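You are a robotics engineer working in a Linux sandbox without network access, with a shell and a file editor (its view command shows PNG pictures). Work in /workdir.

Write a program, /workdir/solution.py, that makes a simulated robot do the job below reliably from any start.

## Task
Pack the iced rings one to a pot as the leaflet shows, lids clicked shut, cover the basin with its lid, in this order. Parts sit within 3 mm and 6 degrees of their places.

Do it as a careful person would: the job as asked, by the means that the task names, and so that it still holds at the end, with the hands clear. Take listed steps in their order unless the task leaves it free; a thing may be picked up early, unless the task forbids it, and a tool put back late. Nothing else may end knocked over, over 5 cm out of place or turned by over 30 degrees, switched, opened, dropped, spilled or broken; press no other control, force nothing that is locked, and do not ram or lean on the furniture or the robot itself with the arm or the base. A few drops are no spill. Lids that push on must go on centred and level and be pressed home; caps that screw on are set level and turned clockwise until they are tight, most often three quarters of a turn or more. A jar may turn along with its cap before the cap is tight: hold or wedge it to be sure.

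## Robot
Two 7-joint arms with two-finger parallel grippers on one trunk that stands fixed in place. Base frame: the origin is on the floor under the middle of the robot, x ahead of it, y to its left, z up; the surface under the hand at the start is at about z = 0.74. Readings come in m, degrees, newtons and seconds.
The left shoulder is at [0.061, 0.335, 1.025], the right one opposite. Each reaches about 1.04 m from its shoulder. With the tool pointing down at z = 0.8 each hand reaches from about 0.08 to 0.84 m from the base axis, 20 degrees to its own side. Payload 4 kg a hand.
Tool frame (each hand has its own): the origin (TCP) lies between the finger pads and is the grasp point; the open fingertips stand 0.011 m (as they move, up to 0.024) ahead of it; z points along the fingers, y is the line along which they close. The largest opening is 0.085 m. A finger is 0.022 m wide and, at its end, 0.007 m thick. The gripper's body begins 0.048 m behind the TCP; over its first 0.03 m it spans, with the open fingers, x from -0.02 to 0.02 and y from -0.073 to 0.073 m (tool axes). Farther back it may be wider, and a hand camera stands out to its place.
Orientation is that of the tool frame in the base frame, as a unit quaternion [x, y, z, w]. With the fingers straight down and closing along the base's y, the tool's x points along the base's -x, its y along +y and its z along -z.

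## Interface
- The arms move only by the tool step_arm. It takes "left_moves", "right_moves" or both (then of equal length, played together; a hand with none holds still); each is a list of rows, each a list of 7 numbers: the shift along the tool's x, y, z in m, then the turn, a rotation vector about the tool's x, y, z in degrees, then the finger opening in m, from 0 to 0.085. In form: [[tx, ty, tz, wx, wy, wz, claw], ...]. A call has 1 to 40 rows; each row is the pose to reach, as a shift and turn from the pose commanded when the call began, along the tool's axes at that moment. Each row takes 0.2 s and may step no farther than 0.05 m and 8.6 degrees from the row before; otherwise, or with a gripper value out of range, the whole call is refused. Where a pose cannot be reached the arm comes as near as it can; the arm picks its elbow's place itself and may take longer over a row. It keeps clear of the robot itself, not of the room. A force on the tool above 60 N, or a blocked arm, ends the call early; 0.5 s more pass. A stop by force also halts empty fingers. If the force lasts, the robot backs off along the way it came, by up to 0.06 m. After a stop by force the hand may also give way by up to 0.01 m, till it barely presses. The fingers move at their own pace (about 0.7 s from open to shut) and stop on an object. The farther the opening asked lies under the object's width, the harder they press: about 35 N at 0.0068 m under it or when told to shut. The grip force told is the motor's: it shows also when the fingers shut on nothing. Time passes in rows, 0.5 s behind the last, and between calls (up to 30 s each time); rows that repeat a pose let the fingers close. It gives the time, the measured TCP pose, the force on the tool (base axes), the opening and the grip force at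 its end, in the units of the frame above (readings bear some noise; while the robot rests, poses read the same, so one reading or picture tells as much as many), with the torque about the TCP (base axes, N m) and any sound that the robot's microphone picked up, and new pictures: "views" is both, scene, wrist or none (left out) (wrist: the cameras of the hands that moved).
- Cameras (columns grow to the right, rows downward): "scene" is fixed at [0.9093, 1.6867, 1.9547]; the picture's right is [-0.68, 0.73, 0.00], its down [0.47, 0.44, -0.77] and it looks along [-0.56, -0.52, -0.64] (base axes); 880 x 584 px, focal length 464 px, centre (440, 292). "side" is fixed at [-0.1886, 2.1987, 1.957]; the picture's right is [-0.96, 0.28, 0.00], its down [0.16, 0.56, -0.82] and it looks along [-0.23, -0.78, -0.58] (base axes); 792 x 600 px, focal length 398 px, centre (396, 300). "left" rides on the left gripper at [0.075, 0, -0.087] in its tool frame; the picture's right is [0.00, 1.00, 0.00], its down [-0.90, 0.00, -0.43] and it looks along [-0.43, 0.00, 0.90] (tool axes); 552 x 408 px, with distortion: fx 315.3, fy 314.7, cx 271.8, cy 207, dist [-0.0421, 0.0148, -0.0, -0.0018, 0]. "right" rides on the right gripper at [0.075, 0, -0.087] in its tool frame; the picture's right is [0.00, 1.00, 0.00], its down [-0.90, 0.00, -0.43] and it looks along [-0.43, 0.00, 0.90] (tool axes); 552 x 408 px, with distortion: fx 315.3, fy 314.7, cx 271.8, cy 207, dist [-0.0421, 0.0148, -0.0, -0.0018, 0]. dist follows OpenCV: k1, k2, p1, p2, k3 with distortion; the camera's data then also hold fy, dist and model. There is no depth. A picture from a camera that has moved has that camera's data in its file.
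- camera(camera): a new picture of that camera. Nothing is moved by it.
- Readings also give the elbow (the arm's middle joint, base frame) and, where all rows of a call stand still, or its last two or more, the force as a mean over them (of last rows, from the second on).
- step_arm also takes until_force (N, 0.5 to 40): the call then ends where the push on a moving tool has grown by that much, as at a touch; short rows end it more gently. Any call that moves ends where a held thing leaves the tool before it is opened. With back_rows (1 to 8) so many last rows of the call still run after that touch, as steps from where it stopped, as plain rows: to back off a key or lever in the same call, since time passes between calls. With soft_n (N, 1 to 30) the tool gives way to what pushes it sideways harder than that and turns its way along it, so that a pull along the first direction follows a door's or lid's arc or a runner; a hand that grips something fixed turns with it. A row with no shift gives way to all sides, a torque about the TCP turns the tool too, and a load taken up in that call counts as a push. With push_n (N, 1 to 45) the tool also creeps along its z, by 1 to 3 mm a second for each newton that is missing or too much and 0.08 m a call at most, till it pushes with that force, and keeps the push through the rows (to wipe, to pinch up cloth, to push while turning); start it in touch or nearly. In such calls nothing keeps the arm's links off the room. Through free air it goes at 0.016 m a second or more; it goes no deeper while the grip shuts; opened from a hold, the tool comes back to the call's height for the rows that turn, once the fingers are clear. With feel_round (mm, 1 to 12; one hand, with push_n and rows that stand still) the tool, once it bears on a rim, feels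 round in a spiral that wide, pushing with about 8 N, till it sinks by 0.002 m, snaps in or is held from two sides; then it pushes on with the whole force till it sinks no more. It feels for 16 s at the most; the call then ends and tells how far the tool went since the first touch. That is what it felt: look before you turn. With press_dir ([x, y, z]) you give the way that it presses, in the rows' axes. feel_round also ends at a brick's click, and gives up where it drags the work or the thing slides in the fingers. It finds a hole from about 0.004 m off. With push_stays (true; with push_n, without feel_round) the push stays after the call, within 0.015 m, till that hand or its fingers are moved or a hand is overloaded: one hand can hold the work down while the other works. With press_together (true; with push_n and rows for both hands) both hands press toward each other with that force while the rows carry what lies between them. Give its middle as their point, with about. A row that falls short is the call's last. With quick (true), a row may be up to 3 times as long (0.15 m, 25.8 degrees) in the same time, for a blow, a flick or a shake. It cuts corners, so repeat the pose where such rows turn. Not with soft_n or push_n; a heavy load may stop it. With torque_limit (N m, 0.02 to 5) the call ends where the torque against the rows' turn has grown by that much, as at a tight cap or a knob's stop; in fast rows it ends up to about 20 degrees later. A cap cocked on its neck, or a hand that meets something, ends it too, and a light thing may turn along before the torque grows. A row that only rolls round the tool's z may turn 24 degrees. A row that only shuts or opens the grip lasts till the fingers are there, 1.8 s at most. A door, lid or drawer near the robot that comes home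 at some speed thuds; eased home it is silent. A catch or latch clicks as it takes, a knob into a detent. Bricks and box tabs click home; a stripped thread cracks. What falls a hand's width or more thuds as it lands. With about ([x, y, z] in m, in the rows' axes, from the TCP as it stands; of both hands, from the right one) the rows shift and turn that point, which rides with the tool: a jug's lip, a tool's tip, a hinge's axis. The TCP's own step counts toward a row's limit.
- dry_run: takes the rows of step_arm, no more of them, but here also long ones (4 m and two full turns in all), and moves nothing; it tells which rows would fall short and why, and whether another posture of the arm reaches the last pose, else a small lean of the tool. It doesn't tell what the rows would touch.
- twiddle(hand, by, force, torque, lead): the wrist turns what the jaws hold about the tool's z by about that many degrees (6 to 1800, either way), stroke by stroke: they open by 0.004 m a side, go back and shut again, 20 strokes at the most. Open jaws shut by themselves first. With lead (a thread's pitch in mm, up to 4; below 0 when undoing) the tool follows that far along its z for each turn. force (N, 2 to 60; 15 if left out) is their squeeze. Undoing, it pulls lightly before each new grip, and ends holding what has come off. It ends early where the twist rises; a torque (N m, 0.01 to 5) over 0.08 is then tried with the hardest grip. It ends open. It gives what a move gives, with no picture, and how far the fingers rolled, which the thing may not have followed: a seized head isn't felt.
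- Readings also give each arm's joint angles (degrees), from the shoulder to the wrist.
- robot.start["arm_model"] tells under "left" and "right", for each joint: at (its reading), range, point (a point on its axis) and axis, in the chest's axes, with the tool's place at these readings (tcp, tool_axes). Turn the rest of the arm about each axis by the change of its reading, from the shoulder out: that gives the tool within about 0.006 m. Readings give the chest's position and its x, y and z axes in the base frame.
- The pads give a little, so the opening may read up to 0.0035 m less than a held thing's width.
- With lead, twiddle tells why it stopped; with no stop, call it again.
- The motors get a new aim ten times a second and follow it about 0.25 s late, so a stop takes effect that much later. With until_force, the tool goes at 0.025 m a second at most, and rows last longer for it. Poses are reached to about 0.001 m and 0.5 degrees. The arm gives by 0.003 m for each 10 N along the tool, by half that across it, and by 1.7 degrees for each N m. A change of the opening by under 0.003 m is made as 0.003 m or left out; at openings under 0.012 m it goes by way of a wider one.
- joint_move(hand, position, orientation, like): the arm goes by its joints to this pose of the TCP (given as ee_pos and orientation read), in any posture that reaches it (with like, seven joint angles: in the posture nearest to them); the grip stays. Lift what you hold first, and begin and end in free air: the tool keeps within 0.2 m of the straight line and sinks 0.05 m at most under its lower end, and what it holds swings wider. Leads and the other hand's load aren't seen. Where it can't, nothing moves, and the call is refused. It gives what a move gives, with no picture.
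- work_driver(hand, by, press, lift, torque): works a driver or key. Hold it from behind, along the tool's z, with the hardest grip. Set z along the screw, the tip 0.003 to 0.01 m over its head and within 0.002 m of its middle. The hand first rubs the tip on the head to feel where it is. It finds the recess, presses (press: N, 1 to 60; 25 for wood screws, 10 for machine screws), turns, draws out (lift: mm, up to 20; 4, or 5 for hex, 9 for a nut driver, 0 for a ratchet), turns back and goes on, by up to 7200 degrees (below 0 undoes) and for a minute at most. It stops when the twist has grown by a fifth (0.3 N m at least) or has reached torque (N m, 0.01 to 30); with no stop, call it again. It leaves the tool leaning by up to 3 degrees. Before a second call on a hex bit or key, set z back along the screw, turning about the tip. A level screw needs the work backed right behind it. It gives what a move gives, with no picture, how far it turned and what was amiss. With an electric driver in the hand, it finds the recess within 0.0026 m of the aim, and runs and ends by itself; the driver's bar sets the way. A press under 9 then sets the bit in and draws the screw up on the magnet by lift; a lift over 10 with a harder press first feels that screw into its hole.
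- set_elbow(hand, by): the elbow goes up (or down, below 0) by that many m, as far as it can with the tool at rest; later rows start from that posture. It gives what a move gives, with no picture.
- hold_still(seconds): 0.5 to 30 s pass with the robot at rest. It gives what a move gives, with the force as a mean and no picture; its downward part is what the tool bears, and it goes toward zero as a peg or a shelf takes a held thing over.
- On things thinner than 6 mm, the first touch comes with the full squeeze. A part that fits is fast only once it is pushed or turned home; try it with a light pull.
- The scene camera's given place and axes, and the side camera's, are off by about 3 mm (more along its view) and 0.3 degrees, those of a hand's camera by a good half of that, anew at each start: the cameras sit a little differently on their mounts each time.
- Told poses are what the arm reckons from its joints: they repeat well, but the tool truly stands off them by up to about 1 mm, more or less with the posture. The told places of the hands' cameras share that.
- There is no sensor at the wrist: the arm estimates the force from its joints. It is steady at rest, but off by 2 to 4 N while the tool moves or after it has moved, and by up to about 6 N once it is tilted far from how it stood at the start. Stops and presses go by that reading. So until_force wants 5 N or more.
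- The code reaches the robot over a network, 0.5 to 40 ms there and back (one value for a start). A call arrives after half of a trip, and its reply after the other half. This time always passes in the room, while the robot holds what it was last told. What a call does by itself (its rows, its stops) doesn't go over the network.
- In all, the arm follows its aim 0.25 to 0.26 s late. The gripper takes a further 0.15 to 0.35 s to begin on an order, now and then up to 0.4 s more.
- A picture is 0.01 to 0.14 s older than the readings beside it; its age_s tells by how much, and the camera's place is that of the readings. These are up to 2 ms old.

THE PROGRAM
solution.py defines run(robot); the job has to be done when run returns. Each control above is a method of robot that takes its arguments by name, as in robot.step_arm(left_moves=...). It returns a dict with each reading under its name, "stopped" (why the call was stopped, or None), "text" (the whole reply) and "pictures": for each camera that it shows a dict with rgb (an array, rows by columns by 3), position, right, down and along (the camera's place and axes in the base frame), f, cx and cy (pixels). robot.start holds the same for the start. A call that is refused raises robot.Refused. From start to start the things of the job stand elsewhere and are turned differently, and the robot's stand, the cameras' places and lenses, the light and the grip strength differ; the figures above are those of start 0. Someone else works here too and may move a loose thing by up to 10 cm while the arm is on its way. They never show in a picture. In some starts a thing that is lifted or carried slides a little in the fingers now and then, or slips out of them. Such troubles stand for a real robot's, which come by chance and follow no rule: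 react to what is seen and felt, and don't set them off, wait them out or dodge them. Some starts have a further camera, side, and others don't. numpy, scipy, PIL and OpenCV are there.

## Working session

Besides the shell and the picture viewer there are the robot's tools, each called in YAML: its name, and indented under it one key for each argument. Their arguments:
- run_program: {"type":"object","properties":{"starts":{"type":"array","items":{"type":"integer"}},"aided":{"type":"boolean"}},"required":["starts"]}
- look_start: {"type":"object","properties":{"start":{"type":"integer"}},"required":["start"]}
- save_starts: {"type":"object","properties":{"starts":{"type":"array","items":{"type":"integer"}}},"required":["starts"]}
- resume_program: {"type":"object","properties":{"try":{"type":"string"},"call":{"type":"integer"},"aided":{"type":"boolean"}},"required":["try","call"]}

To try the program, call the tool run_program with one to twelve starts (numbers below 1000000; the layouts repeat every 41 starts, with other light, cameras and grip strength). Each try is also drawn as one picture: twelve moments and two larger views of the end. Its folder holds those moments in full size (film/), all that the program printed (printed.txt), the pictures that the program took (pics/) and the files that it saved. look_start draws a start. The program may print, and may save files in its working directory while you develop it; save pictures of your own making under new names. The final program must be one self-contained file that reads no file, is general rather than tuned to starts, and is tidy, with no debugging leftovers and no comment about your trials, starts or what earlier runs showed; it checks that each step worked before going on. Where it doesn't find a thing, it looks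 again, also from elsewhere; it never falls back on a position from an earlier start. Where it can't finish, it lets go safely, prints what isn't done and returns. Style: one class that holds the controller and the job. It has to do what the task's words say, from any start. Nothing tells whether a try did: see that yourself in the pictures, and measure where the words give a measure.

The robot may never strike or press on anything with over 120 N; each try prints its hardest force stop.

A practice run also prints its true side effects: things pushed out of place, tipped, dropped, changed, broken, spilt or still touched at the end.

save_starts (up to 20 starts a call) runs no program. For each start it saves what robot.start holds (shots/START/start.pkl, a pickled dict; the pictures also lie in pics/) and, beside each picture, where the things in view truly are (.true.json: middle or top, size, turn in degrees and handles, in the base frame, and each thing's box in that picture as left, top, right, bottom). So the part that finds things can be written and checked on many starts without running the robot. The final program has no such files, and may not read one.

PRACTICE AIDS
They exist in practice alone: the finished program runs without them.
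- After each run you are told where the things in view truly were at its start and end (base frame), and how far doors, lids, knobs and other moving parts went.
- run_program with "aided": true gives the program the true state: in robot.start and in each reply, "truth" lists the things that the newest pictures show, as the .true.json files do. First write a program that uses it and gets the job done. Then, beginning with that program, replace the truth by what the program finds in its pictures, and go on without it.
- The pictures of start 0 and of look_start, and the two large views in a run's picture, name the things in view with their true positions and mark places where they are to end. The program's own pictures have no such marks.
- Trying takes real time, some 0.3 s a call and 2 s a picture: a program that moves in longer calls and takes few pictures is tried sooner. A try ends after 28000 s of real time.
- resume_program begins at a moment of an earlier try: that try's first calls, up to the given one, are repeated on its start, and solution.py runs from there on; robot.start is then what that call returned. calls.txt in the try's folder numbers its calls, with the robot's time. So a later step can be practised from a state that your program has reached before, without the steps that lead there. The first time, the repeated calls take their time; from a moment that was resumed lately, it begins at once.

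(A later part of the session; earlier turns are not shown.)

```bash
cd /workdir; cat src/p3_vision.py src/p4_find.py
```

```text
    # ------------------------------------------------------------------ pictures

    def make_view(self, hand, picture):
        """The picture with its camera's pose and a mask of the pixels that the fingers leave free."""
        axes = np.array([picture["right"], picture["down"], picture["along"]], float).T
        told = nudged(np.eye(4), picture["position"], Rotation.from_matrix(axes).as_rotvec())
        view = SimpleNamespace(
            hand=hand, told=told, camera=told @ self.mount[hand], tool=self.tool(hand),
            image=cv2.GaussianBlur(picture["rgb"].astype(np.float32), (0, 0), 0.7),
            free=np.zeros(picture["rgb"].shape[:2], np.uint8),
            focal=np.array([picture["f"], picture.get("fy", picture["f"])]),
            centre=np.array([picture["cx"], picture["cy"]]), lens=picture.get("dist", np.zeros(5)))
        view.free[3:-28, 3:-3] = 1
        return self.hiding(view, [apply(view.tool, part) for part in gripper(self.state[hand + "_width"])])

    def hiding(self, view, bodies, margin=5):
        """The view without the pixels of these convex bodies."""
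        free = view.free.copy()
        for points in bodies:
            hull = cv2.convexHull(self.project(view, points).clip(-3000, 3000).astype(np.int32))
            cv2.fillConvexPoly(free, hull, 0)
            cv2.polylines(free, [hull], True, 0, 2 * margin)
        return SimpleNamespace(**{**vars(view), "free": free})

    @staticmethod
    def body(kind, place):
        solid = kind.solids[0]
        outline = loop(*solid.half, solid.radius, solid.top, UP, foot=(0, -solid.top - kind.height), spacing=0.004)
        return apply(place, np.vstack([outline[:, :3], outline[:, 9:]]))

    @staticmethod
    def project(view, points, camera=None):
        camera = view.camera if camera is None else camera
        local = (points - camera[:3, 3]) @ camera[:3, :3]
        depth = np.maximum(local[..., 2], 1e-3)
        x, y = (local[..., 0] / depth).clip(-3, 3), (local[..., 1] / depth).clip(-3, 3)
        k1, k2, p1, p2 = view.lens[:4]
        r = x * x + y * y
        gain = 1 + k1 * r + k2 * r * r
        bent = [x * gain + 2 * p1 * x * y + p2 * (r + 2 * x * x), y * gain + p1 * (r + 2 * y * y) + 2 * p2 * x * y]
        return np.stack(bent, -1) * view.focal + view.centre

    @staticmethod
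    def sample(image, pixels):
        pixels = pixels.astype(np.float32)
        return cv2.remap(image, pixels[..., 0], pixels[..., 1], cv2.INTER_LINEAR)

    def edges(self, view, model, place, reach):
        """Seeks each of the model's edge points across its edge, within reach pixels."""
        points = apply(place, model.points)
        pixels = self.project(view, points)
        along = self.project(view, points + 1e-4 * np.cross(UP, model.normals) @ place[:3, :3].T) - pixels
        along /= norm(along, axis=1, keepdims=True) + 1e-12
        out = np.c_[-along[:, 1], along[:, 0]]
        feet = self.project(view, apply(place, model.feet))
        lower = (((feet - pixels) * out).sum(1) > 0)[:, None]
        pixels = np.where(lower, feet, pixels)
        steps = np.arange(-reach - 1.5, reach + 1.51, 0.5)
        track = pixels[:, None] + steps[None, :, None] * out[:, None]
        profile = np.mean([self.sample(view.image, track + k * along[:, None]) for k in (-2, -1, 0, 1, 2)], 0)
        profile = np.einsum("nsc,nc->ns", profile, model.colours)
        fall = (profile[:, :-4] - profile[:, 4:]) / 2
        rows, best = np.arange(len(points)), fall[:, 1:-1].argmax(1) + 1
        before, peak, after = fall[rows, best - 1], fall[rows, best], fall[rows, best + 1]
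        offset = steps[best + 2] + 0.25 * np.clip((before - after) / np.minimum(before - 2 * peak + after, -1e-6), -1, 1)
        shown = self.sample(view.free, pixels[None])[0] > 0
        found = shown & (peak > model.contrast) & (peak >= np.maximum(before, after))
        found &= self.sample(view.free, (pixels + offset[:, None] * out)[None])[0] > 0
        return SimpleNamespace(points=np.where(lower, model.feet, model.points), out=out, offset=offset,
                               pixels=pixels + offset[:, None] * out, shown=shown, found=found)

    def misfit(self, view, edges, place, camera=None):
        error = ((self.project(view, apply(place, edges.points), camera) - edges.pixels) * edges.out).sum(1)
        return error[edges.found]

    def fit(self, view, model, place, free="xyw", reach=8):
        """Refines a pose along the free axes (x, y, z and turns u, v, w about them).

        Tells the share of the model's edge that shows, and the share of that which the picture bears out.
        """
        scale = np.array([axis in free for axis in "xyzuvw"]) * [1e-3, 1e-3, 1e-3, 1e-2, 1e-2, 1e-2]
        basis = np.diag(scale)[scale > 0]

        def changed(values):
            return nudged(place, *np.split(values @ basis, 2))

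        for width in [w for w in (24, 14, 8, 5) if w <= reach] + [3, 2]:
            edges = self.edges(view, model, place, width)
            if edges.found.sum() >= 8:
                place = changed(least_squares(
                    lambda values: np.r_[self.misfit(view, edges, changed(values)), 0.1 * values],
                    np.zeros(len(basis)), loss="cauchy", f_scale=0.25 * width * model.slack, max_nfev=20).x)
        edges = self.edges(view, model, place, 3)
        borne_out = edges.found & (np.abs(edges.offset) < model.slack)
        parts = [model.part == part for part in np.unique(model.part)]
        support = min([borne_out[part & edges.shown].mean() for part in parts
                       if edges.shown[part].sum() >= min(12, part.sum())], default=0.0)
        return SimpleNamespace(place=place, shown=edges.shown.mean(), support=support, good=support >= model.needs)

    def search(self, view, model, near, radius, yaws=(0,), count=1, blur=1.0):
        """The level poses within the radius at which the picture's edges match the model best."""
        cell, size = 0.0015, norm(model.points[:, :2], axis=1).max()
        half, margin = int((radius + size) / cell) + 2, int(size / cell) + 2
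        xs = np.arange(-half, half + 1) * cell
        grid = np.stack([*np.meshgrid(xs, xs, indexing="ij"), np.zeros((len(xs),) * 2)], -1)
        pixels = self.project(view, grid + near[:3, 3] + np.median(model.points[:, 2]) * UP)
        plan = cv2.GaussianBlur(self.sample(view.image, pixels), (0, 0), blur)
        free = cv2.erode(self.sample(view.free, pixels), np.ones((5, 5), np.uint8))
        fields = []
        for colour in np.unique(model.colours, axis=0):
            slope = np.stack(np.gradient(plan @ colour.astype(np.float32)), -1)
            slope *= (free / np.sqrt((slope ** 2).sum(-1) + (model.contrast / blur) ** 2))[..., None]
            fields.append(((model.colours == colour).all(1), slope.astype(np.float32)))
        scores = []
        for yaw in yaws:
            turn, score = pose(yaw=yaw)[:2, :2], 0
            for chosen, slope in fields:
                kernel = np.zeros((2 * margin + 1, 2 * margin + 1, 2), np.float32)
                cells = np.rint(model.points[chosen, :2] @ turn.T / cell).astype(int) + margin
                np.add.at(kernel, tuple(cells.T), -model.normals[chosen, :2] @ turn.T / len(model.points))
                score = score + cv2.matchTemplate(slope, kernel, cv2.TM_CCORR)
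            scores.append(score)
        score, best_yaw = np.max(scores, 0), np.argmax(scores, 0)
        grid = grid[margin:-margin, margin:-margin]
        score[norm(grid, axis=-1) > radius] = -1
        places = []
        while len(places) < count and score.max() > 0.1:
            peak = np.unravel_index(score.argmax(), score.shape)
            places.append(pose(near[:3, 3] + grid[peak], yaws[best_yaw[peak]]))
            score[norm(grid - grid[peak], axis=-1) < min(size, 0.03)] = -1
        return places

    # ------------------------------------------------------------------ finding things

    def add(self, kind, place, **traits):
        self.things.append(SimpleNamespace(**{"kind": kind, "place": place, "well": None, "icing": None, **traits}))
        return self.things[-1]

    def forget(self, things):
        self.things = [thing for thing in self.things if not any(thing is gone for gone in things)]

    def loose(self, kind):
        return [thing for thing in self.things if thing.kind is kind and thing.well is None]

    def packed(self, kind, well):
        return next((thing for thing in self.things if thing.kind is kind and thing.well == well), None)

    def standing(self, kind, place):
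        """The level pose that a thing of this kind has when it stands there."""
        floor = TABLE
        for base in (self.tray, self.basin, self.board):
            if base and base.kind is not kind:
                local, solid = apply(inv(base.place), place[:3, 3]), base.kind.solids[0]
                if (np.abs(local[:2]) < solid.half).all():
                    floor = base.place[2, 3] + base.kind.floor
        return pose([*place[:2, 3], floor + kind.height], yaw_of(place))

    def model_of(self, kind):
        if kind is not BOARD:
            return kind.model
        parts = BOARD_EDGES + ([] if self.packed(SIGN, SLOT) else [SLOT_EDGES])
        wells = [edges for well, edges in zip(WELLS, WELL_EDGES) if not self.packed(POT, well)]
        return shape(*parts, *([np.vstack(wells)] if wells else []), contrast=2.5, needs=0.45, slack=2)

    def spot(self, view, kind, near, radius):
        """The pose of a large thing within the radius, if the view shows it."""
        model = self.model_of(kind)
        for guess in self.search(view, model, near, radius, kind.yaws, count=3, blur=1.5):
            seen = self.fit(view, model, guess, "xyzw")
            error = seen.place[2, 3] - near[2, 3]
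            if seen.good and seen.shown > 0.6 and abs(error) < 0.012:
                return nudged(seen.place, -error * UP)
        return None

    def find(self, kind, hand, near, radius=0.3):
        """Looks for a large thing from above, and again from other places till it shows."""
        other = next(other for other in SHOULDER if other != hand)
        for eye, x, y in ((hand, 0, 0), (hand, 0, 0.14), (hand, -0.12, 0), (other, 0, 0), (hand, 0.1, -0.06)):
            view = self.overlook(eye, np.array([near[0] + x, near[1] + y, TABLE]), 0.5)
            place = self.spot(view, kind, pose([*near[:2], TABLE + kind.height]), radius)
            if place is not None:
                return place
        raise RuntimeError(f"the {kind.name} is not to be seen")

    def shift(self, thing, place):
        """Notes a thing's new pose, and takes what is packed on the board along."""
        motion = place @ inv(thing.place)
        for one in self.things:
            if one is thing or (thing is self.board and one.well is not None):
                one.place = motion @ one.place

    def unobstructed(self, view, target=None):
        """The view without the load and the things packed on the board, but for the target."""
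        bodies = [self.body(thing.kind, thing.place) for thing in self.things
                  if thing.well is not None and thing is not target and thing.kind is not RING]
        if self.load:
            bodies.append(self.body(self.load.thing.kind, view.tool @ self.load.held))
        return self.hiding(view, bodies, margin=3)

    def still_there(self, view, thing):
        """Whether the view shows a large thing about where it was; notes its pose if so."""
        seen = self.fit(self.unobstructed(view), self.model_of(thing.kind), thing.place)
        if seen.good and apart(seen.place, thing.place) < 0.006:
            self.shift(thing, seen.place)
            return True
        return False

    def find_again(self, thing, hand):
        self.shift(thing, self.find(thing.kind, hand, thing.place[:3, 3], radius=0.15))

    def calibrate(self, hand):
        """Finds how the hand's camera sits on its mount, from three views of the board."""
        model, outward = self.model_of(BOARD), 1 if hand == "left" else -1
        views, sightings = [], []
        for turn, pitch, distance in ((0, 28, 0.33), (-20, 45, 0.24), (38, 45, 0.26)):
            middle = self.board.place[:3, 3]
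            view = self.overlook(hand, middle, distance, self.bearing(hand, middle) + outward * turn, pitch)
            place = self.spot(view, BOARD, self.board.place, 0.13)
            if place is None:
                self.find_again(self.board, hand)
                raise RuntimeError("the board is not where it was")
            self.shift(self.board, place)
            views.append(view)
            sightings.append(inv(view.camera) @ self.fit(view, model, place, "xyzuvw", reach=14).place)

        def unknowns(values):
            return (nudged(np.eye(4), values[:3] * 1e-3, values[3:6] * 1e-3),
                    nudged(place, [*values[6:8] * 1e-3, 0], values[8] * 1e-3 * UP))

        def errors(values):
            mount, board = unknowns(values)
            changes = [change(board, view.told @ mount @ seen) for view, seen in zip(views, sightings)]
            return np.r_[values[:6] / [1.7, 1.7, 3, 5, 5, 5], (np.array(changes) / [[0.0007], [0.001]]).ravel()]

        result = least_squares(errors, np.zeros(9))
        if np.abs(result.fun).max() > 6:
            raise RuntimeError("the views of the board disagree")
        self.mount[hand], board = unknowns(result.x)
        self.shift(self.board, board)

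    def icing(self, view, place):
        """A ring's colour, from the pixels that are not overexposed."""
        points = np.vstack([circle(radius, 0.004, UP, spacing=0.002) for radius in np.arange(0.007, 0.0165, 0.001)])
        pixels = self.sample(view.image, self.project(view, apply(place, points[:, :3]))[None])[0]
        peak = pixels.max(1)
        red, green, blue = np.log(pixels[peak <= max(245, np.percentile(peak, 15))] + 1).T
        magenta = np.median(red + blue - 2 * green)
        if np.median(red - blue) > 0.7:
            return "plain"
        return "pink" if magenta > 0.12 else "green" if magenta < -0.1 else "white"

    def notice(self, view, kind, near, radius):
        """Brings the list of loose pots, lids or rings up to date with what the view shows within the radius."""
        known = [thing for thing in self.loose(kind) if apart(thing.place, near) < radius]
        guesses = [thing.place for thing in known]
        guesses += self.search(view, kind.model, self.standing(kind, near), radius, count=10)
        size, found = kind.solids[0].radius, []
        for index, guess in enumerate(guesses):
            others = [thing for thing in self.things if thing.well is not None or thing.kind is POT is not kind]
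            if any(apart(guess, thing.place) < 1.5 * size for thing in found + others):
                continue
            seen = self.fit(view, kind.model, self.standing(kind, guess), "xy")
            if seen.good and seen.shown > 0.6:
                thing = next((one for one in self.loose(kind) if apart(one.place, seen.place) < size), None)
                found.append(thing or self.add(kind, seen.place))
                found[-1].place = seen.place
                if kind is RING and seen.shown > 0.95:
                    found[-1].icing = self.icing(view, seen.place)
            elif index < len(known) and seen.shown > 0.9 and seen.support < 0.6 * kind.model.needs:
                self.forget([known[index]])
        return found

    def gather(self, kind, icing=None):
        """The loose things of a kind; looks where they are kept, and then round about, if none is known."""
        home, hand, offset = (self.basin, "left", 0) if kind is RING else (self.tray, "right", 0.05 - 0.15 * (kind is POT))
        spots = [(0, 0), (0.1, 0), (-0.1, 0), (0, 0.12), (0, -0.12)]
        for index, (x, y) in enumerate(spots + [(0, 0)]):
            things = [thing for thing in self.loose(kind) if thing.icing == icing]
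            if things:
                return things
            if index == len(spots):
                break
            if index == 0 and self.setbacks:
                self.find_again(home, hand)
            near = nudged(home.place @ pose((offset, 0, 0)), (x, y, 0))
            view = self.overlook(hand, self.standing(kind, near)[:3, 3], 0.27)
            self.notice(view, kind, near, 0.17)
        raise RuntimeError(f"no {icing or 'loose'} {kind.name} is to be seen")
```

```bash
cd /workdir; cat src/p5_job.py; cat build.sh dev/wrap.py dev/lib.py dev/see.py dev/ed.py
```

```text
    # ------------------------------------------------------------------ taking and setting down

    def take(self, plan, free):
        """From above the thing: looks at it closely, grips it and checks the grip."""
        hand, thing, kind = plan.hand, plan.thing, plan.thing.kind
        turn = inv(thing.place) @ nudged(plan.place, thing.place[:3, 3] - plan.place[:3, 3])
        hover = nudged(thing.place @ turn @ plan.grip, (kind.solids[-1].top + kind.depth + 0.012) * UP)
        view = self.lower(hand, hover, look=True)
        seen = self.fit(view, kind.model, thing.place, free)
        if self.short_of(hand, hover) > 0.003 or not seen.good or apart(seen.place, thing.place) > 0.006:
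            raise RuntimeError(f"the {kind.name} is not where it was")
        place = seen.place @ turn
        self.lower(hand, place @ plan.grip)
        if self.short_of(hand, place @ plan.grip) > 0.002:
            raise RuntimeError(f"something is in the way at the {kind.name}")
        self.move(hand, opening=kind.squeeze)
        if self.state[hand + "_finger_force"] < 2 or abs(self.state[hand + "_width"] - kind.width) > 0.004:
            raise RuntimeError(f"the {kind.name} is not properly in the fingers")
        held = inv(self.tool(hand)) @ place
        held[1, 3] = 0
        self.forget([thing])
        self.load = SimpleNamespace(thing=thing, hand=hand, held=held, source=self.tool(hand))

    def fetch(self, kind, goal, hand, icing=None):
        """Picks up a pot, a lid or a ring of that icing, in a grip that suits the goal."""
        for _ in range(4):
            plan = self.plan(self.gather(kind, icing), goal, hand)
            before = [thing.place for thing in self.loose(kind)]
            view = self.travel(plan.hand, plan.place @ plan.grip, opening=kind.gap, look=True)
            found = self.notice(view, kind, plan.place, 0.1)
            if not any(thing is plan.thing for thing in found):
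                self.forget(self.loose(kind))
                raise RuntimeError(f"the {kind.name} is not where it was")
            if all(min(apart(thing.place, old) for old in before) < 0.004 for thing in found):
                break
        self.take(plan, "xy")

    def holding_at(self, goal):
        """The hand's pose that has the load at the goal."""
        load = self.load
        _, place = self.best_turn(load.hand, load.thing, goal, inv(load.held))
        if place is None:
            raise RuntimeError(f"the place of the {load.thing.kind.name} is out of reach")
        return place @ inv(load.held)

    def well_pose(self, well, height):
        """The pose at that height over a well's floor, in the middle of the well or of its pot."""
        pot = self.packed(POT, well)
        place = self.board.place @ pose((*well, height - WELL_DEPTH))
        return nudged(place, [*(pot.place - place)[:2, 3], 0]) if pot else place

    def see_pot(self, view, well):
        pot = self.packed(POT, well)
        seen = self.fit(self.unobstructed(view, pot), POT.model, pot.place, "xy", reach=5)
        if seen.good and apart(seen.place, pot.place) < 0.004:
            pot.place = seen.place

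    def line_up(self, well, height, lift, model):
        """Brings the load to hover over a well; returns the hand's pose that has it at that height in the well."""
        load, hand = self.load, self.load.hand
        for _ in range(4):
            tool = self.holding_at(self.well_pose(well, height))
            view = self.travel(hand, nudged(tool, pose(yaw=yaw_of(tool))[:3, 0] * -0.07), look=True)
            if not self.still_there(view, self.board):
                self.find_again(self.board, hand)
                continue
            if self.packed(POT, well):
                self.see_pot(view, well)
            goal = self.well_pose(well, height)
            hover = nudged(tool, goal[:3, 3] - (tool @ load.held)[:3, 3] + lift * UP)
            self.travel(hand, hover)
            view = self.lower(hand, hover, look=True)
            seen = self.fit(view, model, view.tool @ load.held, "xy", reach=14)
            if seen.good:
                load.held = inv(view.tool) @ seen.place
            if self.short_of(hand, hover) < 0.003 and self.still_there(view, self.board):
                return nudged(tool, goal[:3, 3] - (tool @ load.held)[:3, 3])
        raise RuntimeError(f"the {load.thing.kind.name} cannot be lined up with its place")

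    def release(self):
        """Opens the fingers, takes them up and returns the view from there."""
        load, self.load = self.load, None
        self.move(load.hand, self.tool(load.hand), opening=load.thing.kind.gap)
        return self.rise(load.hand, 0.045, look=True)

    def recover(self):
        """Sets the load back where it came from, and takes the hand up."""
        if self.load:
            hand, source = self.load.hand, self.load.source
            self.travel(hand, source)
            self.lower(hand, source)
            self.release()
        elif self.busy:
            self.move(self.busy, self.tool(self.busy), opening=min(OPEN, self.state[self.busy + "_width"] + 0.01))
        if self.busy:
            self.travel(self.busy, self.aim[self.busy])

    # ------------------------------------------------------------------ the job

    def get_ready(self):
        self.things = []
        self.board = self.tray = self.basin = self.cover = None
        for hand in SHOULDER:
            self.unfold(hand)
        self.board = self.add(BOARD, self.find(BOARD, "right", (0.64, -0.12), radius=0.35))

    def survey(self):
        self.forget([self.tray, self.basin, self.cover])
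        board = self.board.place
        self.basin = self.add(BASIN, self.find(BASIN, "left", apply(board, (-0.1, 0.33, 0))))
        self.cover = self.add(COVER, self.find(COVER, "left", apply(board, (-0.16, 0.05, 0))))
        self.tray = self.add(TRAY, self.find(TRAY, "right", apply(board, (-0.1, -0.26, 0))))
        self.rightmost = min(self.rightmost, self.tray.place[1, 3] - 0.2)

    def set_pot(self, well):
        self.fetch(POT, self.well_pose(well, POT.height), "right")
        hand = self.load.hand
        for _ in range(3):
            tool = self.line_up(well, POT.height, WELL_DEPTH + 0.008, EMPTY_POT)
            self.lower(hand, nudged(tool, -0.001 * UP), stride=0.003)
            if self.short_of(hand, tool) < 0.004:
                break
        else:
            raise RuntimeError("the pot does not go into its well")
        view = self.release()
        seen = self.fit(view, EMPTY_POT, self.well_pose(well, POT.height), "xy")
        if not seen.good or apart(seen.place, self.well_pose(well, 0)) > 0.003:
            raise RuntimeError("the pot does not sit in its well")
        self.add(POT, seen.place, well=well)

    def set_ring(self, well, icing):
        over_rim = POT.height + RING.depth + 0.002
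        self.fetch(RING, self.well_pose(well, over_rim), "left", icing)
        hand = self.load.hand
        tool = self.line_up(well, over_rim, 0.008, RING_IN_POT)
        self.lower(hand, tool, stride=0.003)
        view = self.release()
        self.see_pot(view, well)
        goal = self.well_pose(well, RING.height + 0.004)
        seen = self.fit(view, RING_IN_POT, goal, "xy", reach=14)
        if not seen.good:
            raise RuntimeError("the ring is not in its pot")
        self.add(RING, seen.place, well=well, icing=icing)

    def press_home(self, hand):
        """Presses straight down, and tells whether something clicked."""
        for force in (25, 33):
            down = (self.aim[hand] @ FLIP)[:3, :3].T @ -UP
            self.move(hand, settle=12, push_n=force, press_dir=down.tolist())
            if "snap" in self.state["text"]:
                return True
        return False

    def set_lid(self, well):
        on_pot = POT.height + 0.011
        self.fetch(LID, self.well_pose(well, on_pot), "right")
        hand = self.load.hand
        for _ in range(3):
            tool = self.line_up(well, on_pot, 0.012, LID_ON_POT)
            self.lower(hand, nudged(tool, -0.004 * UP), stride=0.003)
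            if self.short_of(hand, tool) < 0.003 and self.press_home(hand):
                break
        else:
            raise RuntimeError("the lid does not click shut")
        self.move(hand, self.tool(hand))
        self.release()
        self.add(LID, self.well_pose(well, on_pot), well=well)

    def set_sign(self):
        goal = self.board.place @ pose((*SLOT, SIGN.height - WELL_DEPTH))
        stand = self.standing(SIGN, self.tray.place @ pose((0.164, 0, 0)))
        view = self.overlook("right", stand[:3, 3], 0.2, yaw_of(stand), 45)
        place = self.spot(view, SIGN, stand, 0.03)
        if place is None:
            raise RuntimeError("the sign is not to be seen")
        self.forget(self.loose(SIGN))
        plan = self.plan([self.add(SIGN, place)], goal, "right")
        hand = plan.hand
        self.travel(hand, plan.place @ plan.grip, opening=SIGN.gap)
        self.take(plan, "xyw")
        load = self.load
        self.rise(hand, 0.025)
        for attempt in range(6):
            goal = self.board.place @ pose((*SLOT, SIGN.height - WELL_DEPTH))
            if attempt == 0:
                view = self.travel(hand, nudged(self.holding_at(goal), (-0.06, 0, 0)), look=True)
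                if not self.still_there(view, self.board):
                    self.find_again(self.board, hand)
                goal = self.board.place @ pose((*SLOT, SIGN.height - WELL_DEPTH))
                self.travel(hand, self.holding_at(goal))
            view = self.lower(hand, goal @ pose((0.005, 0, WELL_DEPTH + 0.004)) @ inv(load.held), look=True)
            seen = self.fit(view, SIGN_IN_HAND, view.tool @ load.held, "xyzvw")
            if seen.good:
                load.held = inv(view.tool) @ seen.place
            slot = self.fit(self.unobstructed(view), shape(SLOT_EDGES, contrast=3, needs=0.6), self.board.place)
            if slot.good:
                self.shift(self.board, slot.place)
            goal = self.board.place @ pose((*SLOT, SIGN.height - WELL_DEPTH))
            tool = goal @ inv(load.held)
            self.move(hand, nudged(tool, (WELL_DEPTH + 0.003) * UP), look=True)
            self.lower(hand, nudged(tool, -0.004 * UP), stride=0.002, force=6, look=True)
            if self.short_of(hand, tool) < 0.004:
                break
            self.rise(hand, 0.005)
        else:
            raise RuntimeError("the sign does not go into its slot")
        self.release()
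        self.add(SIGN, goal, well=SLOT)

    def set_cover(self):
        self.find_again(self.basin, "left")
        self.find_again(self.cover, "left")
        plan = self.plan([self.cover], self.basin.place, "left")
        hand = plan.hand
        view = self.travel(hand, nudged(plan.place @ plan.grip, 0.12 * UP), opening=COVER.gap, look=True)
        if not self.still_there(view, self.cover):
            raise RuntimeError("the basin lid is not where it was")
        self.take(plan, "xyw")
        load = self.load
        tool = self.holding_at(self.basin.place)
        view = self.travel(hand, nudged(tool, pose(yaw=yaw_of(tool))[:3, 0] * -0.1 + 0.06 * UP), look=True)
        view = self.travel(hand, nudged(tool, 0.02 * UP), look=True)
        self.lower(hand, nudged(tool, -0.015 * UP), stride=0.003, look=True)
        self.release()
        self.overlook(hand, self.basin.place[:3, 3], 0.35)

    def persist(self, name, step):
        """Carries a step out, and after a setback tries it again."""
        for self.setbacks in range(5):
            try:
                if self.setbacks:
                    self.recover()
                if self.busy and self.wound_up(self.busy):
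                    self.park()
                step()
                return True
            except (RuntimeError, self.robot.Refused) as setback:
                print(f"{name}: {setback}")
        return False

    def work(self):
        steps = [("find the board", self.get_ready)]
        steps += [(f"check the {hand} camera", partial(self.calibrate, hand)) for hand in ("right", "left")]
        steps += [("find the tray and the basin", self.survey)]
        steps += [(f"set pot {n}", partial(self.set_pot, well)) for n, well in enumerate(WELLS, 1)]
        steps += [(f"fill pot {n}", partial(self.set_ring, *ring)) for n, ring in enumerate(zip(WELLS, ICING), 1)]
        steps += [(f"shut pot {n}", partial(self.set_lid, well)) for n, well in enumerate(WELLS, 1)]
        steps += [("set the sign up", self.set_sign), ("cover the basin", self.set_cover)]
        while steps and self.persist(*steps[0]):
            steps.pop(0)
        self.persist("clear the hands", lambda: (self.recover(), self.park()))
        print("Not done: " + ", ".join(name for name, _ in steps) + "." if steps else "The job is done.")


def run(robot):
    Packer(robot).work()
#!/bin/bash
cd /workdir; cat src/p1_head.py src/p2_control.py src/p3_vision.py src/p4_find.py src/p5_job.py > dev/clean.py
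if [ "$1" = clean ]; then cp dev/clean.py solution.py; else cat dev/clean.py dev/wrap.py $1 > solution.py; fi
python3 -c "exec(open('/workdir/solution.py').read())" && wc -l solution.py


# ---- development wrapper
import pickle, sys, time, traceback
_Plain = Packer
def _truth(s):
    t = s.get("truth") or []
    return t["things"] if isinstance(t, dict) else t
class Packer(_Plain):
    def __init__(s, robot):
        s.logf = open("log.txt", "w"); s.nv = 0; s.cur = ""; s.t0 = time.time()
        super().__init__(robot)
    def log(s, *a): print(*a, file=s.logf, flush=True)
    def who(s):
        f = sys._getframe(2); n = []
        while f and f.f_code.co_name not in ("persist", "work"):
            if f.f_code.co_name not in ("move", "play", "make_view", "fit", "wrapped"): n.append(f.f_code.co_name)
            f = f.f_back
        return ">".join(n[::-1])
    def persist(s, name, step):
        s.cur = name; s.log("=====", name, round(time.time() - s.t0))
        def wrapped():
            try: step()
            except Exception as e:
                s.log("!!!!", repr(e))
                if not isinstance(e, RuntimeError): s.log(traceback.format_exc())
                raise
        return super().persist(name, wrapped)
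    def play(s, hand, poses, **o):
        s.calls = getattr(s, "calls", 0) + 1
        try: super().play(hand, poses, **o)
        finally:
            d = s.state; T = s.tool(hand); sh, tu = change(poses[-1], T)
            extra = [l for l in d["text"].split("\n") if not l.startswith(("left_", "right_", "chest", "time_s", "pictures")) and "joints allow" not in l]
            s.log(f"{d['time_s']:6.1f} {hand[0]} {s.who()} n{len(poses)} p", T[:3, 3].round(4), f"y{yaw_of(T):.0f} pi{np.degrees(np.arcsin(T[2,0])):.0f} e", (sh * 1e3).round(1), f"{np.degrees(norm(tu)):.1f} F", d[hand + "_contact_force"], "w", d[hand + "_width"], d[hand + "_finger_force"], "q", np.round(d[hand + "_joint angles"]).astype(int), "ey", round(d[hand + "_elbow"][1], 2), str(extra)[:200] if extra else "")
    def make_view(s, hand, picture):
        v = super().make_view(hand, picture); s.nv += 1; v.n = s.nv; v.truth = _truth(s.state)
        keep = {k: x for k, x in s.state.items() if k != "pictures"}
        pic = dict(picture); pic["rgb"] = cv2.imencode(".png", picture["rgb"], [cv2.IMWRITE_PNG_COMPRESSION, 1])[1]
        pickle.dump(dict(state=keep, hand=hand, picture=pic, mount=s.mount, step=s.cur, who=s.who(),
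                         load=s.load and (s.load.thing.kind.name, s.load.held),
                         things=[(t.kind.name, t.place, t.well, t.icing) for t in s.things]), open(f"v{s.nv:03d}.pkl", "wb"))
        s.log(f"   view {s.nv}")
        return v
    def fit(s, view, model, place, free="xyw", reach=8):
        r = super().fit(view, model, place, free, reach)
        names = {id(v): k for k, v in globals().items()}; names.update({id(v.model): k for k, v in globals().items() if hasattr(v, "model")})
        nm = names.get(id(model), "BOARD"); who = s.who().split(">")[-1]
        tn = {"POT": "biscuit pot", "RIN": "iced ring", "LID": "pot lid", "SIG": "flavour sign", "BOA": "filling board", "COV": "wide blue lid"}.get(nm[:3])
        c = [t for t in getattr(view, "truth", []) if t["name"] == tn]; err = ""
        if c:
            t = min(c, key=lambda t: norm(np.array(t["centre"][:2]) - r.place[:2, 3]))
            err = f"err {((r.place[:2, 3] - t['centre'][:2]) * 1e3).round(1)} top {t['foot_top_z'][1]} tilt {t['tilt']}"
        if who != "notice" or r.good or r.support > .4:
            s.log(f"     fit {nm} {who} {'ok' if r.good else 'NO'} sup {r.support:.2f} sh {r.shown:.2f}", r.place[:3, 3].round(4), f"y{yaw_of(r.place):.1f} d", ((r.place - place)[:3, 3] * 1e3).round(1), err)
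        return r
    def plan(s, things, goal, usual):
        t = time.time(); p = super().plan(things, goal, usual); T = p.place @ p.grip
        s.log(f"   plan {p.hand} {p.thing.kind.name}", p.place[:2, 3].round(3), f"yaw {yaw_of(T):.0f} pitch {np.degrees(np.arcsin(T[2,0])):.0f} clear {s.clearance([T], p.thing.kind.gap, p.thing)[0]*1e3:.1f} t {time.time()-t:.1f}")
        return p
np.set_printoptions(suppress=True, linewidth=200)
import sys,glob,pickle,time,re,os
import numpy as np, cv2
np.set_printoptions(suppress=True,precision=4,linewidth=170)
exec(''.join(open('/workdir/src/'+f).read() for f in sorted(os.listdir('/workdir/src')) if f.endswith('.py')))
KINDS={k.name:k for k in (BOARD,TRAY,BASIN,COVER,SIGN,POT,LID,RING)}
def rundir(r):
    return r if r.startswith('/') else '/workdir/runs/'+r.replace('runs/','')
def load(run,n=None):
    f=run if n is None else f'{rundir(run)}/v{n:03d}.pkl'
    d=pickle.load(open(f,'rb')); pic=d['picture']; pic['rgb']=cv2.imdecode(pic['rgb'],1)
    P=Packer(SimpleNamespace(start=d['state'])); P.mount=d['mount']
    for nm,pl,we,ic in d['things']:
        t=P.add(KINDS[nm],pl,well=we,icing=ic)
        for a,k in(('board',BOARD),('tray',TRAY),('basin',BASIN),('cover',COVER)):
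            if t.kind is k: setattr(P,a,t)
    if d['load']: P.load=SimpleNamespace(thing=SimpleNamespace(kind=KINDS[d['load'][0]]),held=d['load'][1],hand=d['hand'])
    w=P.make_view(d['hand'],pic); w.rgb=pic['rgb']; t=d['state'].get('truth') or []; w.truth=t['things'] if isinstance(t,dict) else t
    w.name=f.split('start')[1].replace('.pkl','')+' '+d['step']; w.who=d['who']; w.step=d['step']; w.d=d
    return P,w
def views(pat,who='',step=''):
    for run in sorted(glob.glob(rundir(pat))):
        cur='';last=''
        for l in open(run+'/log.txt'):
            if l.startswith('====='): cur=l
            elif l.startswith('   view'):
                if re.search(who,last) and re.search(step,cur): yield load(run,int(l.split()[1]))
            elif re.match(r'\s*\d+\.\d [lr] ',l): last=l.split()[2]
def draw(P,w,items,mask=True):
    im=w.rgb.copy()
    if mask:
        c=cv2.findContours(w.free,cv2.RETR_LIST,cv2.CHAIN_APPROX_NONE)[0]; cv2.drawContours(im,c,-1,(255,0,255),1)
    for m,T in items:
        e=P.edges(w,m,T,3); Q=P.project(w,apply(T,e.points))
        for p,s,f,o in zip(Q,e.shown,e.found,e.offset):
            if s: cv2.circle(im,(int(round(p[0])),int(round(p[1]))),1,(0,255,0) if f and abs(o)<m.slack else (255,0,0),-1)
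    cv2.putText(im,w.name,(5,20),0,0.6,(255,0,0),2)
    return im
def crop(P,w,im,pt,size=(184,136),k=3):
    p=P.project(w,np.array([pt]))[0]; im=cv2.resize(cv2.getRectSubPix(im,size,tuple(map(float,p))),None,fx=k,fy=k,interpolation=cv2.INTER_CUBIC)
    cv2.putText(im,w.name,(5,20),0,0.6,(255,0,0),2); return im
def sheet(ims,out='/workdir/v/a.png',cols=4):
    ims=list(ims); cols=min(cols,len(ims))
    while len(ims)%cols: ims.append(ims[0]*0)
    cv2.imwrite(out,np.vstack([np.hstack(ims[i:i+cols]) for i in range(0,len(ims),cols)])[:,:,::-1])
def near(w,name,p):
    t=[x for x in w.truth if x['name']==name]
    return min(t,key=lambda x:np.linalg.norm(np.array(x['centre'][:2])-p[:2])) if t else None
def old(run,n):
    d=pickle.load(open(f'{run}/{n}.pkl','rb')); P=Packer(SimpleNamespace(start=d))
    M=pickle.load(open('/workdir/dev/mounts.pkl','rb'))
    if run in M: P.mount=M[run]
    h=[k for k in d['pictures'] if k in('left','right')][0]
    w=P.make_view(h,d['pictures'][h]); w.rgb=d['pictures'][h]['rgb']; t=d.get('truth',[]); w.truth=t['things'] if isinstance(t,dict) else t; w.name=run[-2:]+n
    return P,w
OLD=sorted(glob.glob('/workdir/runs/010_*'))
def offsets(P,w,m,T,reach=3):
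    e=P.edges(w,m,T,reach); depth=(apply(inv(w.camera),T[:3,3]))[2]; k=depth/w.focal[0]*1e3; out=[]
    for p in np.unique(m.part):
        s=(m.part==p)&e.shown; f=s&e.found&(np.abs(e.offset)<2)
        out+=[f.sum()/max(1,s.sum()),np.median(e.offset[f])*k if f.any() else np.nan,np.std(e.offset[f])*k if f.any() else np.nan]
    return out
exec(open('/workdir/dev/lib.py').read())
ims=[]; run=None
for a in sys.argv[1:]:
    if 'start' in a: run=a; continue
    lo,_,hi=a.partition('-')
    for n in range(int(lo),int(hi or lo)+1):
        P,w=load(run,n); ims.append(draw(P,w,[],mask=bool(os.environ.get('M'))))
sheet(ims,cols=4 if len(ims)>6 else 3)
def sub(f,*pairs):
    p='/workdir/src/'+f; s=open(p).read()
    for a,b in zip(pairs[::2],pairs[1::2]):
        assert s.count(a)==1,(s.count(a),a); s=s.replace(a,b)
    open(p,'w').write(s)
def method(f,name,text):
    import re
    p='/workdir/src/'+f; s=open(p).read()
    m=re.search(r'(    @staticmethod\n)?    def '+name+r'\(.*?\n(?=\n    (def |@|# ---)|\n\ndef |\n?\Z)',s,re.S); assert m,name
    s=s[:m.start()]+text.strip('\n')+'\n'+s[m.end():] if text.strip() else s[:m.start()]+s[m.end()+1:]
    open(p,'w').write(s)
```

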